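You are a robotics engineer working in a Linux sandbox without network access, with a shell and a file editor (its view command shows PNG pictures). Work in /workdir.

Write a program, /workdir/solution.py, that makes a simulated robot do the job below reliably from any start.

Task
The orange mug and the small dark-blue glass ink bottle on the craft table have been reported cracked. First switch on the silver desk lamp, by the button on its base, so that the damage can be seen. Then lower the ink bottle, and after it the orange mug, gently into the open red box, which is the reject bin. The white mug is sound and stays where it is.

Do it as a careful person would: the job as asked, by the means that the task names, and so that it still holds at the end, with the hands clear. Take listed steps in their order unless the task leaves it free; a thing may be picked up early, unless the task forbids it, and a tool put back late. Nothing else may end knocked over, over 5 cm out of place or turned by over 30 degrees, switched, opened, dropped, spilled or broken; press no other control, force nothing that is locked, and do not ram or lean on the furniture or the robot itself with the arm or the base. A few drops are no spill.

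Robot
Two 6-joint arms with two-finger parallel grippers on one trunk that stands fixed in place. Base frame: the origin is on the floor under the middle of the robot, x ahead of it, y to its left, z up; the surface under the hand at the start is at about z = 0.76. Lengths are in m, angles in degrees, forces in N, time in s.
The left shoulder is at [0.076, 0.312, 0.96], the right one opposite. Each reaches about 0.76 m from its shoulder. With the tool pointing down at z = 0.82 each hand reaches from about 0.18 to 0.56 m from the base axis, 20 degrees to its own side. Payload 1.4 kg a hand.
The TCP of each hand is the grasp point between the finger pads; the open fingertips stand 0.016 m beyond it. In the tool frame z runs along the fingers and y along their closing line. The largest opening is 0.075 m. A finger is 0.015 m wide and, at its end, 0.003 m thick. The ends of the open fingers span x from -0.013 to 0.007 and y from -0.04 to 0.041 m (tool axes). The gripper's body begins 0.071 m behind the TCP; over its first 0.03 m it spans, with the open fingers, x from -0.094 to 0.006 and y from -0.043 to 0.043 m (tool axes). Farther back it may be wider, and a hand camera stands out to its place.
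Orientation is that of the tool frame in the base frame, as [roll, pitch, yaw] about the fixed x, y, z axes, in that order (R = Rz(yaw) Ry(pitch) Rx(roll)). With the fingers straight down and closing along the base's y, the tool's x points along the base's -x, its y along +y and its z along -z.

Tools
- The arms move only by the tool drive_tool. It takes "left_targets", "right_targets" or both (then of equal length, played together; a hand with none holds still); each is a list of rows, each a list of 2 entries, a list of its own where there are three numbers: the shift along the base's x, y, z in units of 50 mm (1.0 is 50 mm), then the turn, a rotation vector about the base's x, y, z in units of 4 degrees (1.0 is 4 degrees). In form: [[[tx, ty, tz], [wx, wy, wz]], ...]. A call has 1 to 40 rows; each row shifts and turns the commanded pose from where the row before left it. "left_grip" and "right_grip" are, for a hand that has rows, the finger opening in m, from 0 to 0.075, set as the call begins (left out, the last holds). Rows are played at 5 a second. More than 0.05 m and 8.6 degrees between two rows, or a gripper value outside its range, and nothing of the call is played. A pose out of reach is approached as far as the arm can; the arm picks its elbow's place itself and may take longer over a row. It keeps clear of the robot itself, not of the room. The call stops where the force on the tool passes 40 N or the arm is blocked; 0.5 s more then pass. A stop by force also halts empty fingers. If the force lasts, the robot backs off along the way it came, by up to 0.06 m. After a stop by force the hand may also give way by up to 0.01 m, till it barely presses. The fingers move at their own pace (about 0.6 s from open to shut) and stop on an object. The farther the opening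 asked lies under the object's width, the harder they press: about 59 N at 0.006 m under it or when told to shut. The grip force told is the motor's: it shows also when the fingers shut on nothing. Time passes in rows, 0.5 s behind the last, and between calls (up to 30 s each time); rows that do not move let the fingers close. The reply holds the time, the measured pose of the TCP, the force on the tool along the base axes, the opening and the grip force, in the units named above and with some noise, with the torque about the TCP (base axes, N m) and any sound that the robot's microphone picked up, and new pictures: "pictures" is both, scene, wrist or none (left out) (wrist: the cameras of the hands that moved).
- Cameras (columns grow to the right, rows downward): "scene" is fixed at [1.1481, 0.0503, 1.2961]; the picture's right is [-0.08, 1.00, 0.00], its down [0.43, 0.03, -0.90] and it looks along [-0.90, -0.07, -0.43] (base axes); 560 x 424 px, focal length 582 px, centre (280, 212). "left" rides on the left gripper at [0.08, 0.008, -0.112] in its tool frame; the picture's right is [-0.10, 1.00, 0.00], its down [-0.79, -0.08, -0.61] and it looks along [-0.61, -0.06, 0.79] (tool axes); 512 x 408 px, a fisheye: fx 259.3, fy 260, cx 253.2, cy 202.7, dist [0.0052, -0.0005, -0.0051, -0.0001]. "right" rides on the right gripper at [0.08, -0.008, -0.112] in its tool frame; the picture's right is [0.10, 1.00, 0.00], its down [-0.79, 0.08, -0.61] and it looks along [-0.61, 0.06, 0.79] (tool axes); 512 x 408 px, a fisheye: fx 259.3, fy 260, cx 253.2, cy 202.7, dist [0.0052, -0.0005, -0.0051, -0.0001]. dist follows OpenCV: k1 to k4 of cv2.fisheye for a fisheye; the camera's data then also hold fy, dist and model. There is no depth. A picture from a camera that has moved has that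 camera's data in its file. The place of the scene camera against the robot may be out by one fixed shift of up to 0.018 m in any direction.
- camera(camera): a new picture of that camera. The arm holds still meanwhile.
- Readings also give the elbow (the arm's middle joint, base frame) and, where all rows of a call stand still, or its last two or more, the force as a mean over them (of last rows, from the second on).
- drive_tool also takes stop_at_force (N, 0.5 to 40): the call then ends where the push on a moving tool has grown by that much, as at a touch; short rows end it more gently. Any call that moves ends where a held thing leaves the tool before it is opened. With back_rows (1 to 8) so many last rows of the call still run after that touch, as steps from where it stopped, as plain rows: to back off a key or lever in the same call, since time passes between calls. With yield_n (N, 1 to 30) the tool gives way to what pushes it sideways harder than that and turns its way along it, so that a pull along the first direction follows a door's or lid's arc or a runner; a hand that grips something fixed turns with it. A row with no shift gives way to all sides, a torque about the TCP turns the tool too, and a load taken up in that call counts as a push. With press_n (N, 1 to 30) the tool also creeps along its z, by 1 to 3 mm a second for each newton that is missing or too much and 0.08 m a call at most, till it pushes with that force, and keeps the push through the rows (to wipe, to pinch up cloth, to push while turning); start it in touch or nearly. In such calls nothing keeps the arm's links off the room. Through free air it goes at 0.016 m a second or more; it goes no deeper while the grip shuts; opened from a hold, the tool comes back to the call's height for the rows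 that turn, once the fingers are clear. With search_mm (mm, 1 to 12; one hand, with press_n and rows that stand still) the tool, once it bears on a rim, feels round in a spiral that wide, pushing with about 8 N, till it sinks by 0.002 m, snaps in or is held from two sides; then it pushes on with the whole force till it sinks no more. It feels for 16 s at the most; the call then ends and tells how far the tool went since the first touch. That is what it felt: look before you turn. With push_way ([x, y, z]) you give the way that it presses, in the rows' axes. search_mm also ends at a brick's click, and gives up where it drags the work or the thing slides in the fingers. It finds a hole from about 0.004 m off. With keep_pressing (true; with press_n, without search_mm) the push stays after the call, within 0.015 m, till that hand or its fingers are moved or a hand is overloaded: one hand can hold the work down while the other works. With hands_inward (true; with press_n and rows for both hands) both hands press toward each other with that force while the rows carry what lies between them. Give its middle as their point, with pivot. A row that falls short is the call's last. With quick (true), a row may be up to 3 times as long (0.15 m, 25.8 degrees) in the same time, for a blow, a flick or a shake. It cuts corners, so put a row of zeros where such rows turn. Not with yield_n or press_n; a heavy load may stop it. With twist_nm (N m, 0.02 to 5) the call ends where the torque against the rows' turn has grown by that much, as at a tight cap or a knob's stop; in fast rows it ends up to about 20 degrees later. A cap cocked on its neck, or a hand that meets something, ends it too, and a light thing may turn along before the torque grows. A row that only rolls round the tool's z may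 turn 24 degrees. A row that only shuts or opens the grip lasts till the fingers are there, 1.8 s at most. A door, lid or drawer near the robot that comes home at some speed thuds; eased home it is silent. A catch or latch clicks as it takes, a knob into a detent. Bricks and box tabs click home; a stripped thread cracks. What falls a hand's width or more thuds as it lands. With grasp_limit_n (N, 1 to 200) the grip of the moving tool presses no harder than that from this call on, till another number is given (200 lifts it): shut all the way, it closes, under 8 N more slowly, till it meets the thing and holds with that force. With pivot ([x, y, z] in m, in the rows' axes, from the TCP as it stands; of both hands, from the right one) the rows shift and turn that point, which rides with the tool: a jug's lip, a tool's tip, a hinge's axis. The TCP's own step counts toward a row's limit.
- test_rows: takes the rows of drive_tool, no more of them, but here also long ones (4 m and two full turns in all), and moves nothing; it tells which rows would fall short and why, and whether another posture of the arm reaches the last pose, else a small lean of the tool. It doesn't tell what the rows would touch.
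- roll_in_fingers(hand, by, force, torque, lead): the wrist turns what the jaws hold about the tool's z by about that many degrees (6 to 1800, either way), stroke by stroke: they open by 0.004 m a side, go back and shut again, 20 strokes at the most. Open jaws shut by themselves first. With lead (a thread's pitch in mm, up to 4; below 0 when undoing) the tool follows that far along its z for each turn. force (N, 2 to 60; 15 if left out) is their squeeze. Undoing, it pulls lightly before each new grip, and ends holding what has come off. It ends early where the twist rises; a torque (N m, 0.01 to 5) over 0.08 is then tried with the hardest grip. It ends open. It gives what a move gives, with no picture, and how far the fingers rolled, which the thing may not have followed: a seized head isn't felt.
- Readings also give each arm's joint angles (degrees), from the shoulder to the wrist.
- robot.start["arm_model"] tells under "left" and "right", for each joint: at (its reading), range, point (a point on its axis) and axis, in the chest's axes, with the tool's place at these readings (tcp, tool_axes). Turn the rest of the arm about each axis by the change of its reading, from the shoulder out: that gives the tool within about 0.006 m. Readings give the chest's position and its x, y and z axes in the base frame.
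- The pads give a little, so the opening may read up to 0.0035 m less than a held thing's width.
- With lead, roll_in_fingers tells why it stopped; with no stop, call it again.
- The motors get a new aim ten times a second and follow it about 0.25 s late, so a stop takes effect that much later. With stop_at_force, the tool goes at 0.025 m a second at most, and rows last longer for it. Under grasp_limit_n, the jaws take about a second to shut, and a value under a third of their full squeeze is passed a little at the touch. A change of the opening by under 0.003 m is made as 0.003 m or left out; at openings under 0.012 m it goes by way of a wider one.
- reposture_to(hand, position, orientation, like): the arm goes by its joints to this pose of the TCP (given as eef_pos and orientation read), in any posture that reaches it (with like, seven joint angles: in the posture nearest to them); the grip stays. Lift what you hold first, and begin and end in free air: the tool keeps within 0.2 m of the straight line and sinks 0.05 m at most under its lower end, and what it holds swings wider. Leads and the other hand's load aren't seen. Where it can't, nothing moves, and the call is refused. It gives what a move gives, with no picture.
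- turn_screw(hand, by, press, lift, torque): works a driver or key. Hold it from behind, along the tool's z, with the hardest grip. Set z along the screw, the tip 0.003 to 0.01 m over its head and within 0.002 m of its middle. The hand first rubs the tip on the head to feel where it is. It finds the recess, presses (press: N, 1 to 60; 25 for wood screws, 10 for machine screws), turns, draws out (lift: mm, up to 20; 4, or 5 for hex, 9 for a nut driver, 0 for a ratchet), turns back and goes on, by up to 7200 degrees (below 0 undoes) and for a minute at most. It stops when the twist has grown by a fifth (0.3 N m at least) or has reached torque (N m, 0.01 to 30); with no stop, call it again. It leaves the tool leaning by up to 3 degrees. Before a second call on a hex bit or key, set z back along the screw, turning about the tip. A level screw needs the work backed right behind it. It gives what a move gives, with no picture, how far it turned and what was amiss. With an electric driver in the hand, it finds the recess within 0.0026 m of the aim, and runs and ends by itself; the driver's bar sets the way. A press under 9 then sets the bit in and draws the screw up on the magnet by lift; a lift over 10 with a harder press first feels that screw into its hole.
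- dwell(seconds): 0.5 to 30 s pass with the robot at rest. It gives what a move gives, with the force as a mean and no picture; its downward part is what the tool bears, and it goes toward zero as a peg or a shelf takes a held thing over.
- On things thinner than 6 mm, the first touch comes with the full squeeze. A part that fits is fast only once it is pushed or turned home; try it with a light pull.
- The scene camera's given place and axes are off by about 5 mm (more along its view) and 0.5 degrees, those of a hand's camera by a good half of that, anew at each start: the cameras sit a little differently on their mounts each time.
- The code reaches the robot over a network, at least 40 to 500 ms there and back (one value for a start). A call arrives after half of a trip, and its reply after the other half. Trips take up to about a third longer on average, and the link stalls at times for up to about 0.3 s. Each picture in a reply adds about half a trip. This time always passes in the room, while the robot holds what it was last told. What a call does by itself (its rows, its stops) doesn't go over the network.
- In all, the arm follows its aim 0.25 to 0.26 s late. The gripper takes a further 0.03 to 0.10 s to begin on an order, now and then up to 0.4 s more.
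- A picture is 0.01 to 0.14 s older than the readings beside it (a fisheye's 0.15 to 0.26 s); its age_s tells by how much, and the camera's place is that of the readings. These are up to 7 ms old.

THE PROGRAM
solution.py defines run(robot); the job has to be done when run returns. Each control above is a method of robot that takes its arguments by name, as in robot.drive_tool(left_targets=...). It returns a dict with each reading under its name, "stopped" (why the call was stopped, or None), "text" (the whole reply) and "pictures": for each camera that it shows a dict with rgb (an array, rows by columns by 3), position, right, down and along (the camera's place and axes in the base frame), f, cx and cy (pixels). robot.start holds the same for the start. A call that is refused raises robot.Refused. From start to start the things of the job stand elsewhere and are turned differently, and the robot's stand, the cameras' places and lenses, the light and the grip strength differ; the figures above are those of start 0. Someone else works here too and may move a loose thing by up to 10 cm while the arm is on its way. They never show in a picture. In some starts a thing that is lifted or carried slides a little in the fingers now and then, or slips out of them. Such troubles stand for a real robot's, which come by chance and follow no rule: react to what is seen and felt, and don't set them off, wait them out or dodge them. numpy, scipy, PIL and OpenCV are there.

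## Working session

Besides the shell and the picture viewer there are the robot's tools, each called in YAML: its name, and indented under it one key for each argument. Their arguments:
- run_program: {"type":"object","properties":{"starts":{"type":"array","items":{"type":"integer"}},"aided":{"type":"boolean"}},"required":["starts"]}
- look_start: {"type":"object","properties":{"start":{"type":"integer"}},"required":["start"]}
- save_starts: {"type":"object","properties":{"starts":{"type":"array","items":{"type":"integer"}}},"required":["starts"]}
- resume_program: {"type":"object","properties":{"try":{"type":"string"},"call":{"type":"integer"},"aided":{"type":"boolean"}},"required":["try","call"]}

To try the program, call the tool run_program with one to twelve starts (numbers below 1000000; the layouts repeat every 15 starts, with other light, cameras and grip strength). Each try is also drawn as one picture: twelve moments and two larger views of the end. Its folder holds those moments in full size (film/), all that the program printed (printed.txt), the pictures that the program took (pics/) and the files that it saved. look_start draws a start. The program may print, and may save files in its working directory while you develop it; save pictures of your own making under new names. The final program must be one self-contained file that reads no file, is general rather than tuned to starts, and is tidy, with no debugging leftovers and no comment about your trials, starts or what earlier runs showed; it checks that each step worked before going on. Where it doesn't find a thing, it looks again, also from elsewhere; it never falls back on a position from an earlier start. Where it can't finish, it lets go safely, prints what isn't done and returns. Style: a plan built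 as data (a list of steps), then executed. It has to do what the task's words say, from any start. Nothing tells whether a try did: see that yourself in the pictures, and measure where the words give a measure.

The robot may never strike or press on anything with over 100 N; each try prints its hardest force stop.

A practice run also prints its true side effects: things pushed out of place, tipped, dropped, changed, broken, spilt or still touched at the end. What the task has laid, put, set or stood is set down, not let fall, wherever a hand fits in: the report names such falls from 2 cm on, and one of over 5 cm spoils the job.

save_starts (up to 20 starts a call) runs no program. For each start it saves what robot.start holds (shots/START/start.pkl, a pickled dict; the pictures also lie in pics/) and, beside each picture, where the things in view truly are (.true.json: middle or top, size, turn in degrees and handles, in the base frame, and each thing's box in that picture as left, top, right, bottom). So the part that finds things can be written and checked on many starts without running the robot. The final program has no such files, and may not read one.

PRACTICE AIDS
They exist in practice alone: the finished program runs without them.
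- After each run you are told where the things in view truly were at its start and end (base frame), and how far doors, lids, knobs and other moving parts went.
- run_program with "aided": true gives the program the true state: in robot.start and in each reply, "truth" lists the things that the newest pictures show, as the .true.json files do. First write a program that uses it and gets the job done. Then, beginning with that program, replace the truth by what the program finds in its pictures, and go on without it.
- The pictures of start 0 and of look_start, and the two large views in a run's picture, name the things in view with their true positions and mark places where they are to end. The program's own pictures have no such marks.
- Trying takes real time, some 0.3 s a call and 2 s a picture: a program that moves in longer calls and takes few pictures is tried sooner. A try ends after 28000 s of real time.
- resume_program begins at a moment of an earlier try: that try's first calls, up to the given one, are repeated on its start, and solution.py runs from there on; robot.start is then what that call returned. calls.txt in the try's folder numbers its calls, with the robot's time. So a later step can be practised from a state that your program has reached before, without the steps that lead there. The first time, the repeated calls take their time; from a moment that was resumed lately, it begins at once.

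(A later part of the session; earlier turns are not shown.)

run_program:
  starts: [9,101,102,103,104,105,106,107,108,109,110,111]
  aided: true

```text
start 9: the program ran to its end; ended at 126 s after 81 calls; force stops 0; side effects: none; picture: runs/013_start9/film.png
truly, at the start (base frame, m): desk lamp switch middle [0.403, 0.177, 0.782], slid to -0.0 (shut 0.0, open 0.002); blue ink bottle middle [0.37, 0.01, 0.794], turned -90.0 degrees; open gift box middle [0.423, -0.184, 0.8], turned -21.0 degrees; gift mug middle [0.509, 0.03, 0.805], turned 0.0 degrees; lid middle [0.37, 0.01, 0.823], turned -90.0 degrees; desk lamp middle [0.45, 0.249, 0.988], turned 180.0 degrees; transfer mug middle [0.449, -0.39, 0.805], turned 0.0 degrees; marker pen middle [0.59, -0.09, 0.769], turned -82.0 degrees
truly, at the end (base frame, m): desk lamp switch middle [0.403, 0.177, 0.782], slid to -0.0 (shut 0.0, open 0.002); blue ink bottle middle [0.391, -0.18, 0.798], turned -149.0 degrees; open gift box middle [0.423, -0.184, 0.8], turned -21.0 degrees; gift mug middle [0.461, -0.176, 0.809], turned -69.0 degrees; lid middle [0.391, -0.18, 0.827], turned -149.0 degrees; desk lamp middle [0.45, 0.249, 0.988], turned 180.0 degrees; transfer mug middle [0.449, -0.39, 0.805], turned 0.0 degrees; invitation box middle [0.65, 0.37, 0.766], turned -91.0 degrees; pulp coaster middle [0.62, 0.55, 0.761], turned -90.0 degrees
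truly, parts that move: desk lamp switch slides from 0 (shut) to 2 (open) mm: -0 at the start, -0 to 1 on the way, -0 at the end

start 101: the program ran to its end; ended at 150 s after 85 calls; force stops 0; side effects: none; picture: runs/013_start101/film.png
truly, at the start (base frame, m): desk lamp switch middle [0.403, 0.127, 0.782], slid to -0.0 (shut 0.0, open 0.002); blue ink bottle middle [0.37, -0.04, 0.794], turned -90.0 degrees; open gift box middle [0.438, -0.261, 0.8], turned 105.0 degrees; gift mug middle [0.489, -0.059, 0.805], turned -27.0 degrees; desk lamp middle [0.45, 0.199, 0.988], turned 180.0 degrees; lid middle [0.37, -0.04, 0.823], turned -90.0 degrees; invitation box middle [0.635, 0.15, 0.766], turned -93.0 degrees; invitation box middle [0.65, 0.32, 0.766], turned -91.0 degrees; transfer mug middle [0.449, -0.44, 0.805], turned 0.0 degrees; marker pen middle [0.59, -0.14, 0.769], turned -82.0 degrees; glue stick middle [0.61, -0.02, 0.808], turned -90.0 degrees; roll of washi tape middle [0.6, -0.28, 0.767], turned -90.0 degrees; pulp coaster middle [0.62, 0.5, 0.761], turned -90.0 degrees; pencil middle [0.635, -0.14, 0.764], turned -95.0 degrees
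truly, at the end (base frame, m): desk lamp switch middle [0.403, 0.127, 0.782], slid to -0.0 (shut 0.0, open 0.002); blue ink bottle middle [0.406, -0.262, 0.798], turned -75.0 degrees; open gift box middle [0.438, -0.261, 0.8], turned 105.0 degrees; gift mug middle [0.478, -0.23, 0.809], turned -39.0 degrees; lid middle [0.406, -0.262, 0.827], turned -75.0 degrees; desk lamp middle [0.45, 0.199, 0.988], turned 180.0 degrees; transfer mug middle [0.449, -0.44, 0.805], turned 0.0 degrees; pulp coaster middle [0.62, 0.5, 0.761], turned -90.0 degrees
truly, parts that move: desk lamp switch slides from 0 (shut) to 2 (open) mm: -0 at the start, -0 to 1.1 on the way, -0 at the end

start 102: the program ran to its end; ended at 135 s after 82 calls; force stops 0; side effects: none; picture: runs/013_start102/film.png
truly, at the start (base frame, m): desk lamp switch middle [0.453, 0.227, 0.782], slid to -0.0 (shut 0.0, open 0.002); blue ink bottle middle [0.42, 0.06, 0.794], turned -90.0 degrees; open gift box middle [0.439, -0.145, 0.8], turned 55.0 degrees; gift mug middle [0.525, 0.028, 0.805], turned -5.0 degrees; lid middle [0.42, 0.06, 0.823], turned -90.0 degrees; desk lamp middle [0.5, 0.299, 0.988], turned 180.0 degrees; transfer mug middle [0.499, -0.34, 0.805], turned 0.0 degrees
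truly, at the end (base frame, m): desk lamp switch middle [0.453, 0.227, 0.782], slid to -0.0 (shut 0.0, open 0.002); blue ink bottle middle [0.471, -0.125, 0.798], turned -60.0 degrees; open gift box middle [0.439, -0.145, 0.8], turned 55.0 degrees; gift mug middle [0.415, -0.168, 0.809], turned -47.0 degrees; desk lamp middle [0.5, 0.299, 0.988], turned 180.0 degrees; lid middle [0.471, -0.125, 0.827], turned -60.0 degrees; transfer mug middle [0.499, -0.34, 0.805], turned 0.0 degrees
truly, parts that move: desk lamp switch slides from 0 (shut) to 2 (open) mm: -0 at the start, -0 to 1 on the way, -0 at the end

start 103: the program ran to its end; ended at 145 s after 87 calls; force stops 0; side effects: none; picture: runs/013_start103/film.png
truly, at the start (base frame, m): desk lamp switch middle [0.403, 0.177, 0.782], slid to -0.0 (shut 0.0, open 0.002); blue ink bottle middle [0.37, 0.01, 0.794], turned -90.0 degrees; open gift box middle [0.411, -0.164, 0.8], turned -109.0 degrees; gift mug middle [0.484, 0.004, 0.805], turned 8.0 degrees; lid middle [0.37, 0.01, 0.823], turned -90.0 degrees; desk lamp middle [0.45, 0.249, 0.988], turned 180.0 degrees; transfer mug middle [0.449, -0.39, 0.805], turned 0.0 degrees; marker pen middle [0.59, -0.09, 0.769], turned -82.0 degrees; roll of washi tape middle [0.6, -0.23, 0.767], turned -90.0 degrees; glue stick middle [0.61, 0.03, 0.808], turned -90.0 degrees; pencil middle [0.635, -0.09, 0.764], turned -95.0 degrees; roll of washi tape middle [0.6, -0.33, 0.767], turned -90.0 degrees; roll of washi tape middle [0.63, -0.28, 0.767], turned -90.0 degrees
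truly, at the end (base frame, m): desk lamp switch middle [0.403, 0.177, 0.782], slid to -0.0 (shut 0.0, open 0.002); blue ink bottle middle [0.377, -0.163, 0.798], turned -95.0 degrees; open gift box middle [0.411, -0.164, 0.8], turned -109.0 degrees; gift mug middle [0.453, -0.157, 0.809], turned -60.0 degrees; lid middle [0.377, -0.163, 0.827], turned -95.0 degrees; desk lamp middle [0.45, 0.249, 0.988], turned 180.0 degrees; transfer mug middle [0.449, -0.39, 0.805], turned 0.0 degrees; invitation box middle [0.65, 0.37, 0.766], turned -91.0 degrees
truly, parts that move: desk lamp switch slides from 0 (shut) to 2 (open) mm: -0 at the start, -0 to 1 on the way, -0 at the end

start 104: the program ran to its end; ended at 135 s after 85 calls; force stops 0; side effects: none; picture: runs/013_start104/film.png
truly, at the start (base frame, m): desk lamp switch middle [0.403, 0.127, 0.782], slid to -0.0 (shut 0.0, open 0.002); blue ink bottle middle [0.37, -0.04, 0.794], turned -90.0 degrees; open gift box middle [0.368, -0.194, 0.8], turned 112.0 degrees; gift mug middle [0.509, -0.02, 0.805], turned 0.0 degrees; desk lamp middle [0.45, 0.199, 0.988], turned 180.0 degrees; lid middle [0.37, -0.04, 0.823], turned -90.0 degrees; invitation box middle [0.635, 0.15, 0.766], turned -93.0 degrees; invitation box middle [0.65, 0.32, 0.766], turned -91.0 degrees; transfer mug middle [0.449, -0.44, 0.805], turned 0.0 degrees; marker pen middle [0.59, -0.14, 0.769], turned -82.0 degrees; glue stick middle [0.61, -0.02, 0.808], turned -90.0 degrees; pulp coaster middle [0.62, 0.5, 0.761], turned -90.0 degrees; roll of washi tape middle [0.6, -0.28, 0.767], turned -90.0 degrees; pencil middle [0.635, -0.14, 0.764], turned -95.0 degrees
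truly, at the end (base frame, m): desk lamp switch middle [0.403, 0.127, 0.782], slid to -0.0 (shut 0.0, open 0.002); blue ink bottle middle [0.324, -0.198, 0.798], turned -147.0 degrees; open gift box middle [0.368, -0.194, 0.8], turned 112.0 degrees; gift mug middle [0.401, -0.169, 0.809], turned -36.0 degrees; lid middle [0.324, -0.198, 0.827], turned -147.0 degrees; desk lamp middle [0.45, 0.199, 0.988], turned 180.0 degrees; transfer mug middle [0.449, -0.44, 0.805], turned 0.0 degrees; pulp coaster middle [0.62, 0.5, 0.761], turned -90.0 degrees
truly, parts that move: desk lamp switch slides from 0 (shut) to 2 (open) mm: -0 at the start, -0 to -0 on the way, -0 at the end

start 105: the program ran to its end; ended at 173 s after 89 calls; force stops 0; side effects: none; picture: runs/013_start105/film.png
truly, at the start (base frame, m): desk lamp switch middle [0.453, 0.227, 0.782], slid to -0.0 (shut 0.0, open 0.002); blue ink bottle middle [0.42, 0.06, 0.794], turned -90.0 degrees; open gift box middle [0.466, -0.138, 0.8], turned 173.0 degrees; gift mug middle [0.523, 0.052, 0.805], turned -167.0 degrees; lid middle [0.42, 0.06, 0.823], turned -90.0 degrees; desk lamp middle [0.5, 0.299, 0.988], turned -180.0 degrees; transfer mug middle [0.499, -0.34, 0.805], turned 0.0 degrees; glue stick middle [0.66, 0.08, 0.808], turned -90.0 degrees
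truly, at the end (base frame, m): desk lamp switch middle [0.453, 0.227, 0.782], slid to -0.0 (shut 0.0, open 0.002); blue ink bottle middle [0.433, -0.142, 0.798], turned -92.0 degrees; open gift box middle [0.466, -0.138, 0.8], turned 173.0 degrees; gift mug middle [0.482, -0.105, 0.809], turned 176.0 degrees; lid middle [0.433, -0.142, 0.827], turned -92.0 degrees; desk lamp middle [0.5, 0.299, 0.988], turned -180.0 degrees; transfer mug middle [0.499, -0.34, 0.805], turned 0.0 degrees
truly, parts that move: desk lamp switch slides from 0 (shut) to 2 (open) mm: -0 at the start, -0 to 1.3 on the way, -0 at the end

start 106: the program ran to its end; ended at 134 s after 81 calls; force stops 0; side effects: none; picture: runs/013_start106/film.png
truly, at the start (base frame, m): desk lamp switch middle [0.403, 0.178, 0.782], slid to -0.0 (shut 0.0, open 0.002); blue ink bottle middle [0.37, 0.01, 0.794], turned -90.0 degrees; open gift box middle [0.432, -0.226, 0.8], turned 176.0 degrees; gift mug middle [0.509, 0.03, 0.805], turned 0.0 degrees; lid middle [0.37, 0.01, 0.823], turned -90.0 degrees; desk lamp middle [0.45, 0.25, 0.988], turned 180.0 degrees; transfer mug middle [0.449, -0.39, 0.805], turned 0.0 degrees; marker pen middle [0.59, -0.09, 0.769], turned -82.0 degrees; roll of washi tape middle [0.6, -0.23, 0.767], turned -90.0 degrees; glue stick middle [0.61, 0.03, 0.808], turned -90.0 degrees; pencil middle [0.635, -0.09, 0.764], turned -95.0 degrees; roll of washi tape middle [0.6, -0.33, 0.767], turned -90.0 degrees; roll of washi tape middle [0.63, -0.28, 0.767], turned -90.0 degrees
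truly, at the end (base frame, m): desk lamp switch middle [0.403, 0.178, 0.782], slid to -0.0 (shut 0.0, open 0.002); blue ink bottle middle [0.399, -0.219, 0.798], turned -131.0 degrees; open gift box middle [0.432, -0.226, 0.8], turned 176.0 degrees; gift mug middle [0.478, -0.22, 0.809], turned -71.0 degrees; lid middle [0.399, -0.219, 0.827], turned -131.0 degrees; desk lamp middle [0.45, 0.25, 0.988], turned 180.0 degrees; transfer mug middle [0.449, -0.39, 0.805], turned 0.0 degrees; invitation box middle [0.65, 0.37, 0.766], turned -91.0 degrees
truly, parts that move: desk lamp switch slides from 0 (shut) to 2 (open) mm: -0 at the start, -0 to 1.5 on the way, -0 at the end

start 107: the program ran to its end; ended at 143 s after 84 calls; force stops 0; side effects: none; picture: runs/013_start107/film.png
truly, at the start (base frame, m): desk lamp switch middle [0.353, 0.127, 0.782], slid to -0.0 (shut 0.0, open 0.002); blue ink bottle middle [0.32, -0.04, 0.794], turned -90.0 degrees; open gift box middle [0.314, -0.239, 0.8], turned -53.0 degrees; gift mug middle [0.459, -0.02, 0.805], turned 0.0 degrees; lid middle [0.32, -0.04, 0.823], turned -90.0 degrees; transfer mug middle [0.399, -0.44, 0.805], turned 0.0 degrees; roll of washi tape middle [0.55, -0.28, 0.767], turned -90.0 degrees; marker pen middle [0.54, -0.14, 0.769], turned -82.0 degrees; roll of washi tape middle [0.55, -0.38, 0.767], turned -90.0 degrees; desk lamp middle [0.4, 0.199, 0.988], turned 180.0 degrees; roll of washi tape middle [0.58, -0.33, 0.767], turned -90.0 degrees; pencil middle [0.585, -0.14, 0.764], turned -95.0 degrees; glue stick middle [0.56, -0.02, 0.808], turned -90.0 degrees; pulp coaster middle [0.57, 0.5, 0.761], turned -90.0 degrees
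truly, at the end (base frame, m): desk lamp switch middle [0.353, 0.127, 0.782], slid to -0.0 (shut 0.0, open 0.002); blue ink bottle middle [0.297, -0.272, 0.798], turned -68.0 degrees; open gift box middle [0.314, -0.239, 0.8], turned -53.0 degrees; gift mug middle [0.329, -0.217, 0.809], turned -68.0 degrees; lid middle [0.297, -0.272, 0.827], turned -68.0 degrees; desk lamp middle [0.4, 0.199, 0.988], turned 180.0 degrees; transfer mug middle [0.399, -0.44, 0.805], turned 0.0 degrees; pulp coaster middle [0.57, 0.5, 0.761], turned -90.0 degrees; invitation box middle [0.6, 0.32, 0.766], turned -91.0 degrees; marker pen middle [0.54, -0.14, 0.769], turned -82.0 degrees; roll of washi tape middle [0.55, -0.28, 0.767], turned -90.0 degrees; glue stick middle [0.56, -0.02, 0.808], turned -90.0 degrees
truly, parts that move: desk lamp switch slides from 0 (shut) to 2 (open) mm: -0 at the start, -0 to 0.9 on the way, -0 at the end

start 108: the program ran to its end; ended at 139 s after 79 calls; force stops 0; side effects: none; picture: runs/013_start108/film.png
truly, at the start (base frame, m): desk lamp switch middle [0.402, 0.229, 0.782], slid to -0.0 (shut 0.0, open 0.002); blue ink bottle middle [0.37, 0.06, 0.794], turned -90.0 degrees; open gift box middle [0.354, -0.178, 0.8], turned -7.0 degrees; gift mug middle [0.488, 0.023, 0.805], turned 89.0 degrees; lid middle [0.37, 0.06, 0.823], turned -90.0 degrees; desk lamp middle [0.451, 0.3, 0.988], turned 179.0 degrees; transfer mug middle [0.449, -0.34, 0.805], turned 0.0 degrees; marker pen middle [0.59, -0.04, 0.769], turned -82.0 degrees; roll of washi tape middle [0.6, -0.18, 0.767], turned -90.0 degrees
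truly, at the end (base frame, m): desk lamp switch middle [0.402, 0.229, 0.782], slid to -0.0 (shut 0.0, open 0.002); blue ink bottle middle [0.323, -0.18, 0.798], turned -146.0 degrees; open gift box middle [0.354, -0.178, 0.8], turned -7.0 degrees; gift mug middle [0.392, -0.183, 0.809], turned 82.0 degrees; lid middle [0.323, -0.18, 0.827], turned -146.0 degrees; desk lamp middle [0.451, 0.3, 0.988], turned 179.0 degrees; transfer mug middle [0.449, -0.34, 0.805], turned 0.0 degrees; invitation box middle [0.65, 0.42, 0.766], turned -91.0 degrees
truly, parts that move: desk lamp switch slides from 0 (shut) to 2 (open) mm: -0 at the start, -0 to 1.1 on the way, -0 at the end

start 109: the program ran to its end; ended at 145 s after 83 calls; force stops 0; side effects: none; picture: runs/013_start109/film.png
truly, at the start (base frame, m): desk lamp switch middle [0.453, 0.227, 0.782], slid to -0.0 (shut 0.0, open 0.002); blue ink bottle middle [0.42, 0.06, 0.794], turned -90.0 degrees; open gift box middle [0.455, -0.15, 0.8], turned 43.0 degrees; gift mug middle [0.559, 0.08, 0.805], turned 0.0 degrees; lid middle [0.42, 0.06, 0.823], turned -90.0 degrees; desk lamp middle [0.5, 0.299, 0.988], turned 180.0 degrees; transfer mug middle [0.499, -0.34, 0.805], turned 0.0 degrees
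truly, at the end (base frame, m): desk lamp switch middle [0.453, 0.227, 0.782], slid to -0.0 (shut 0.0, open 0.002); blue ink bottle middle [0.427, -0.171, 0.798], turned -82.0 degrees; open gift box middle [0.455, -0.15, 0.8], turned 43.0 degrees; gift mug middle [0.477, -0.113, 0.809], turned -35.0 degrees; lid middle [0.427, -0.171, 0.827], turned -82.0 degrees; desk lamp middle [0.5, 0.299, 0.988], turned 180.0 degrees; transfer mug middle [0.499, -0.34, 0.805], turned 0.0 degrees
truly, parts that move: desk lamp switch slides from 0 (shut) to 2 (open) mm: -0 at the start, -0 to 0.9 on the way, -0 at the end

start 110: the program ran to its end; ended at 158 s after 80 calls; force stops 0; side effects: none; picture: runs/013_start110/film.png
truly, at the start (base frame, m): desk lamp switch middle [0.353, 0.127, 0.782], slid to -0.0 (shut 0.0, open 0.002); blue ink bottle middle [0.32, -0.04, 0.794], turned -90.0 degrees; open gift box middle [0.304, -0.175, 0.8], turned 3.0 degrees; gift mug middle [0.459, -0.02, 0.805], turned 0.0 degrees; desk lamp middle [0.4, 0.199, 0.988], turned 180.0 degrees; lid middle [0.32, -0.04, 0.823], turned -90.0 degrees; transfer mug middle [0.399, -0.44, 0.805], turned 0.0 degrees; roll of washi tape middle [0.55, -0.28, 0.767], turned -90.0 degrees; marker pen middle [0.54, -0.14, 0.769], turned -82.0 degrees; roll of washi tape middle [0.55, -0.38, 0.767], turned -90.0 degrees; roll of washi tape middle [0.58, -0.33, 0.767], turned -90.0 degrees; pencil middle [0.585, -0.14, 0.764], turned -95.0 degrees; glue stick middle [0.56, -0.02, 0.808], turned -90.0 degrees; invitation box middle [0.585, 0.15, 0.766], turned -93.0 degrees
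truly, at the end (base frame, m): desk lamp switch middle [0.353, 0.127, 0.782], slid to -0.0 (shut 0.0, open 0.002); blue ink bottle middle [0.267, -0.194, 0.798], turned -173.0 degrees; open gift box middle [0.304, -0.175, 0.8], turned 3.0 degrees; gift mug middle [0.346, -0.161, 0.809], turned -52.0 degrees; lid middle [0.267, -0.194, 0.827], turned -173.0 degrees; desk lamp middle [0.4, 0.199, 0.988], turned 180.0 degrees; transfer mug middle [0.399, -0.44, 0.805], turned 0.0 degrees; pulp coaster middle [0.57, 0.5, 0.761], turned -90.0 degrees; invitation box middle [0.6, 0.32, 0.766], turned -91.0 degrees; marker pen middle [0.54, -0.14, 0.769], turned -82.0 degrees; roll of washi tape middle [0.55, -0.28, 0.767], turned -90.0 degrees; glue stick middle [0.56, -0.02, 0.808], turned -90.0 degrees
truly, parts that move: desk lamp switch slides from 0 (shut) to 2 (open) mm: -0 at the start, -0 to 1.4 on the way, -0 at the end

start 111: the program ran to its end; ended at 176 s after 124 calls; force stops 0; side effects: none; picture: runs/013_start111/film.png
truly, at the start (base frame, m): desk lamp switch middle [0.453, 0.127, 0.782], slid to -0.0 (shut 0.0, open 0.002); blue ink bottle middle [0.42, -0.04, 0.794], turned -90.0 degrees; open gift box middle [0.482, -0.229, 0.8], turned 112.0 degrees; gift mug middle [0.559, -0.02, 0.805], turned 0.0 degrees; lid middle [0.42, -0.04, 0.823], turned -90.0 degrees; desk lamp middle [0.5, 0.199, 0.988], turned 180.0 degrees; transfer mug middle [0.499, -0.44, 0.805], turned 0.0 degrees; marker pen middle [0.64, -0.14, 0.769], turned -82.0 degrees
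truly, at the end (base frame, m): desk lamp switch middle [0.453, 0.127, 0.782], slid to -0.0 (shut 0.0, open 0.002); blue ink bottle middle [0.446, -0.234, 0.798], turned -102.0 degrees; open gift box middle [0.482, -0.229, 0.8], turned 112.0 degrees; gift mug middle [0.529, -0.224, 0.809], turned -42.0 degrees; lid middle [0.446, -0.234, 0.827], turned -102.0 degrees; desk lamp middle [0.5, 0.199, 0.988], turned 180.0 degrees; transfer mug middle [0.499, -0.44, 0.805], turned 0.0 degrees
truly, parts that move: desk lamp switch slides from 0 (shut) to 2 (open) mm: -0 at the start, -0 to 1.3 on the way, -0 at the end
Trouble (switch on the desk lamp): the lamp stays dark
```

```bash
cd /workdir; grep -H -E "glow|Trouble|TRULYMOVED|not seen|left the" runs/013_*/log.txt | cut -c1-200; awk '/^#1[4-9] /,/^#66 /' runs/013_start111/log.txt | sed -E 's/sag \[[^]]*\]//; s/gap 0.0 //' | cut -c1-150 | head -64
```

```text
runs/013_start101/log.txt:glow 0.09415054 0.47314548 True
runs/013_start102/log.txt:glow 0.06253672 0.38866377 True
runs/013_start102/log.txt:#51   LOOK r err [ 1.7 -1.8  1.6] [ 4. -5.  4.] bottle(8,-6,-0) box(7,-7,1) TRULYMOVED bottle [3. 2.] -1deg 0.2s
runs/013_start103/log.txt:glow 0.12629747 0.42393684 True
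runs/013_start104/log.txt:glow 0.13359022 0.40042734 True
runs/013_start105/log.txt:glow 0.0679822 0.44987106 True
runs/013_start106/log.txt:glow 0.1410451 0.42651224 True
runs/013_start107/log.txt:glow 0.2124772 0.45947313 True
runs/013_start108/log.txt:glow -0.029867172 0.46068716 True
runs/013_start109/log.txt:glow 0.12785053 0.7105932 True
runs/013_start110/log.txt:glow 0.12953472 0.37935352 True
runs/013_start111/log.txt:glow 0.140244 0.14141464 True
runs/013_start111/log.txt:glow 0.2976961 0.15024233 True
runs/013_start111/log.txt:glow 0.15761805 0.041401863 True
runs/013_start111/log.txt:Trouble (switch on the desk lamp): the lamp stays dark
runs/013_start111/log.txt:glow 0.069643974 0.15723848 True
runs/013_start9/log.txt:glow 0.11410236 0.5134587 True
#14   LOOK l err [-0.8  0.4  2. ] [ 3. -4. -1.] bottle(4,-8,0) lamp(5,-6,0) mug(5,-9,0) 0.2s
      plan [0.451 0.125 0.8  ] heading -33 lean 40 room 20 0.0s
#16 t=17.1 l move<settle<press at [0.45  0.125 0.806] off [-1.5  0.8 -2. ] F [0.9, -0.3, 1.6] q3 125   
#17 t=18.6 l move<press<switch_on_lamp at [0.451 0.125 0.8  ] off [-0.1  0.5  0.1] F [0.1, 0.9, 3.0] q3 125   
#18 t=20.2 l push<press<switch_on_lamp at [0.451 0.126 0.799]  F [-1.0, -0.6, 3.3] q3 126    heard: click
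      tip [-0.2  1.8 -1. ]
#19 t=22.0 l push<press<switch_on_lamp at [0.452 0.127 0.8  ]  F [-0.3, -0.5, 1.6] q3 126   
#20 t=23.8 l move<switch_on_lamp<run at [0.453 0.127 0.824] off [ 1.1  0.7 -1. ] F [-0.4, -0.2, -1.7] q3 123   
glow 0.140244 0.14141464 True
      plan [0.451 0.125 0.8  ] heading -33 lean 40 room 20 0.0s
#22 t=26.1 l move<travel<home_in at [0.359 0.168 0.918] off [-1.4  2.1 -1.7] F [3.2, -1.3, 0.6] q3 135   
#23   LOOK l err [-0.9  0.5  1.7] [ 1. -4. -2.] bottle(4,-8,0) box(3,-10,-0) lamp(5,-6,0) mug(5,-9,0) 0.2s
      plan [0.452 0.124 0.8  ] heading -33 lean 40 room 20 0.0s
#24 t=28.3 l move<travel<home_in at [0.433 0.132 0.86 ] off [ 0.1 -0.4  0.2] F [-3.7, 2.3, 0.5] q3 125   
#25   LOOK l err [-0.9  0.4  1.7] [ 2. -4. -1.] bottle(4,-9,-0) box(2,-10,-0) lamp(5,-7,0) mug(5,-10,0) 0.2s
      plan [0.452 0.124 0.8  ] heading -33 lean 40 room 20 0.0s
#26 t=30.8 l move<settle<home_in at [0.453 0.124 0.825] off [0.7 0.3 0.2] F [-4.3, 1.6, 1.1] q3 123   
#27   LOOK l err [-0.8  0.4  1.7] [ 3. -4. -1.] bottle(4,-9,0) lamp(5,-7,-0) mug(5,-10,0) 0.2s
      plan [0.452 0.124 0.8  ] heading -33 lean 40 room 20 0.0s
#29 t=32.8 l move<settle<press at [0.451 0.125 0.807] off [-1.   0.8 -1.2] F [0.0, -0.4, 1.9] q3 125   
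#30 t=34.4 l move<press<switch_on_lamp at [0.451 0.122 0.8  ] off [-0.9 -1.7  0.4] F [-0.6, 1.1, 3.1] q3 125    heard: click
#31 t=35.5 l push<press<switch_on_lamp at [0.451 0.123 0.801]  F [-1.6, 1.1, 0.6] q3 125   
#32 t=37.3 l move<switch_on_lamp<run at [0.455 0.125 0.826] off [1.7 0.5 0.2] F [1.4, 0.5, -3.1] q3 123   
glow 0.2976961 0.15024233 True
      plan [0.452 0.124 0.8  ] heading -33 lean 40 room 20 0.0s
#34 t=39.6 l move<travel<home_in at [0.36  0.166 0.92 ] off [-0.2  1.3 -0.3] F [3.2, -1.7, 0.6] q3 135   
#35   LOOK l err [-0.9  0.4  1.4] [ 2. -5. -2.] bottle(4,-9,0) box(2,-10,-0) lamp(5,-7,-0) mug(5,-10,0) 0.2s
      plan [0.452 0.124 0.8  ] heading -33 lean 40 room 20 0.0s
#36 t=41.8 l move<travel<home_in at [0.434 0.132 0.859] off [ 0.   0.1 -0.8] F [-3.0, 1.6, 0.4] q3 125   
#37   LOOK l err [-0.9  0.4  1.5] [ 3. -4. -2.] bottle(4,-9,0) box(1,-11,-1) lamp(5,-8,-0) mug(5,-11,0) 0.2s
      plan [0.452 0.124 0.8  ] heading -33 lean 40 room 20 0.0s
#38 t=44.1 l move<settle<home_in at [0.454 0.123 0.824] off [ 1.6 -0.9 -0.3] F [-2.1, 1.8, 0.7] q3 123   
#39   LOOK l err [-0.8  0.3  1.5] [ 4. -5. -2.] bottle(4,-9,0) lamp(5,-8,-0) mug(5,-11,0) 0.2s
      plan [0.452 0.124 0.8  ] heading -33 lean 40 room 20 0.0s
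#41 t=46.0 l move<settle<press at [0.451 0.125 0.808] off [-1.1  1.2 -0.2] F [0.3, -0.4, 2.8] q3 125   
#42 t=47.6 l move<press<switch_on_lamp at [0.452 0.124 0.8  ] off [-0.5  0.7  0.2] F [0.1, 0.9, 2.5] q3 125   
#43 t=49.2 l push<press<switch_on_lamp at [0.451 0.125 0.799]  F [0.1, -0.5, 2.8] q3 125   
      tip [-1.   1.2 -0.8]
#44 t=50.4 l push<press<switch_on_lamp at [0.451 0.125 0.799]  F [0.6, -0.3, 4.1] q3 126    heard: click
      tip [-1.   1.3 -1.1]
#45 t=51.9 l push<press<switch_on_lamp at [0.452 0.124 0.799]  F [-0.5, -0.4, 1.6] q3 126   
#46 t=53.7 l move<switch_on_lamp<run at [0.455 0.122 0.824] off [ 1.1  0.3 -0.3] F [-0.2, 1.5, -2.5] q3 123   
glow 0.15761805 0.041401863 True
Trouble (switch on the desk lamp): the lamp stays dark
#48 t=56.8 l move<rise<recover at [0.455 0.122 0.91 ] off [-0.7 -0.8 -0. ] F [-0.8, -0.7, -3.3] q3 114   
#49 t=59.8 l move<travel<lookout at [0.27  0.251 0.971] off [0.1 1.  0.9] F [1.8, -1.6, 2.4] q3 137   
#50   LOOK l err [-1.2  0.   1.3] [ 3. -5. -1.] bottle(4,-9,-0) box(1,-11,-0) lamp(5,-8,-0) mug(5,-11,0) 0.2s
      plan [0.452 0.123 0.8  ] heading -33 lean 40 room 20 0.0s
#51 t=62.2 l move<travel<home_in at [0.362 0.164 0.919] off [ 1.  -0.9 -0.6] F [-2.4, 0.4, -0.6] q3 134   
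#52   LOOK l err [-1.   0.3  1.4] [ 3. -4. -3.] bottle(4,-9,0) box(1,-11,-1) lamp(5,-8,-0) mug(5,-11,0) 0.2s
      plan [0.452 0.123 0.8  ] heading -33 lean 40 room 20 0.0s
#53 t=64.4 l move<travel<home_in at [0.435 0.13  0.86 ] off [ 0.7 -1.5 -0.2] F [-3.7, 1.7, 0.8] q3 125   
#54   LOOK l err [-0.9  0.3  1.4] [ 3. -4. -2.] bottle(3,-9,-0) box(1,-11,-1) lamp(5,-8,-0) mug(5,-11,0) 0.2s
      plan [0.452 0.123 0.8  ] heading -33 lean 40 room 20 0.0s
#55 t=66.9 l move<settle<home_in at [0.451 0.123 0.825] off [-1.2  0.  -0.1] F [-4.3, 0.8, 0.5] q3 124   
#56   LOOK l err [-0.8  0.4  1.5] [ 2. -5. -1.] bottle(4,-9,0) lamp(5,-8,-0) mug(5,-11,0) 0.2s
      plan [0.452 0.124 0.8  ] heading -33 lean 40 room 20 0.0s
#58 t=68.8 l move<settle<press at [0.451 0.125 0.807] off [-0.9  1.6 -0.8] F [-0.8, -1.1, 2.2] q3 124   
#59 t=70.3 l move<press<switch_on_lamp at [0.451 0.124 0.8  ] off [-1.4  0.2  0.5] F [-0.9, 1.2, 3.2] q3 125   
#60 t=71.9 l push<press<switch_on_lamp at [0.45  0.123 0.799]  F [-0.4, 0.1, 3.7] q3 125    heard: click
      tip [-2.1 -0.  -0.5]
#61 t=73.5 l push<press<switch_on_lamp at [0.451 0.123 0.8  ]  F [-0.9, 1.4, 0.7] q3 125   
#62 t=75.2 l move<switch_on_lamp<run at [0.451 0.122 0.825] off [ 1.1  0.2 -0.7] F [0.1, -0.1, -3.3] q3 123   
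glow 0.069643974 0.15723848 True
```

```bash
cd /workdir; ls; ls runs | tail -30; wc -l src/*; cat build.sh
```

```text
build.sh
dev
pics
runs
shots
solution.py
src
start0
010_start0
010_start3
011_start0
011_start1
011_start2
011_start4
012_start10
012_start11
012_start12
012_start13
012_start14
012_start18
012_start20
012_start23
012_start5
012_start6
012_start7
012_start9
013_start101
013_start102
013_start103
013_start104
013_start105
013_start106
013_start107
013_start108
013_start109
013_start110
013_start111
013_start9
  132 src/a_geometry.py
  213 src/b_view.py
  175 src/c_arm.py
  252 src/d_scene.py
  182 src/e_plan.py
  296 src/f_job.py
   71 src/z_debug.py
 1321 total
#!/bin/bash
cd /workdir; cat src/[a-f]_*.py > dev/clean.py
if [ "$1" = final ]; then cp dev/clean.py solution.py; else cat dev/clean.py src/z_debug.py > solution.py; fi
python3 -c "import ast;ast.parse(open('solution.py').read())"; wc -l solution.py
```

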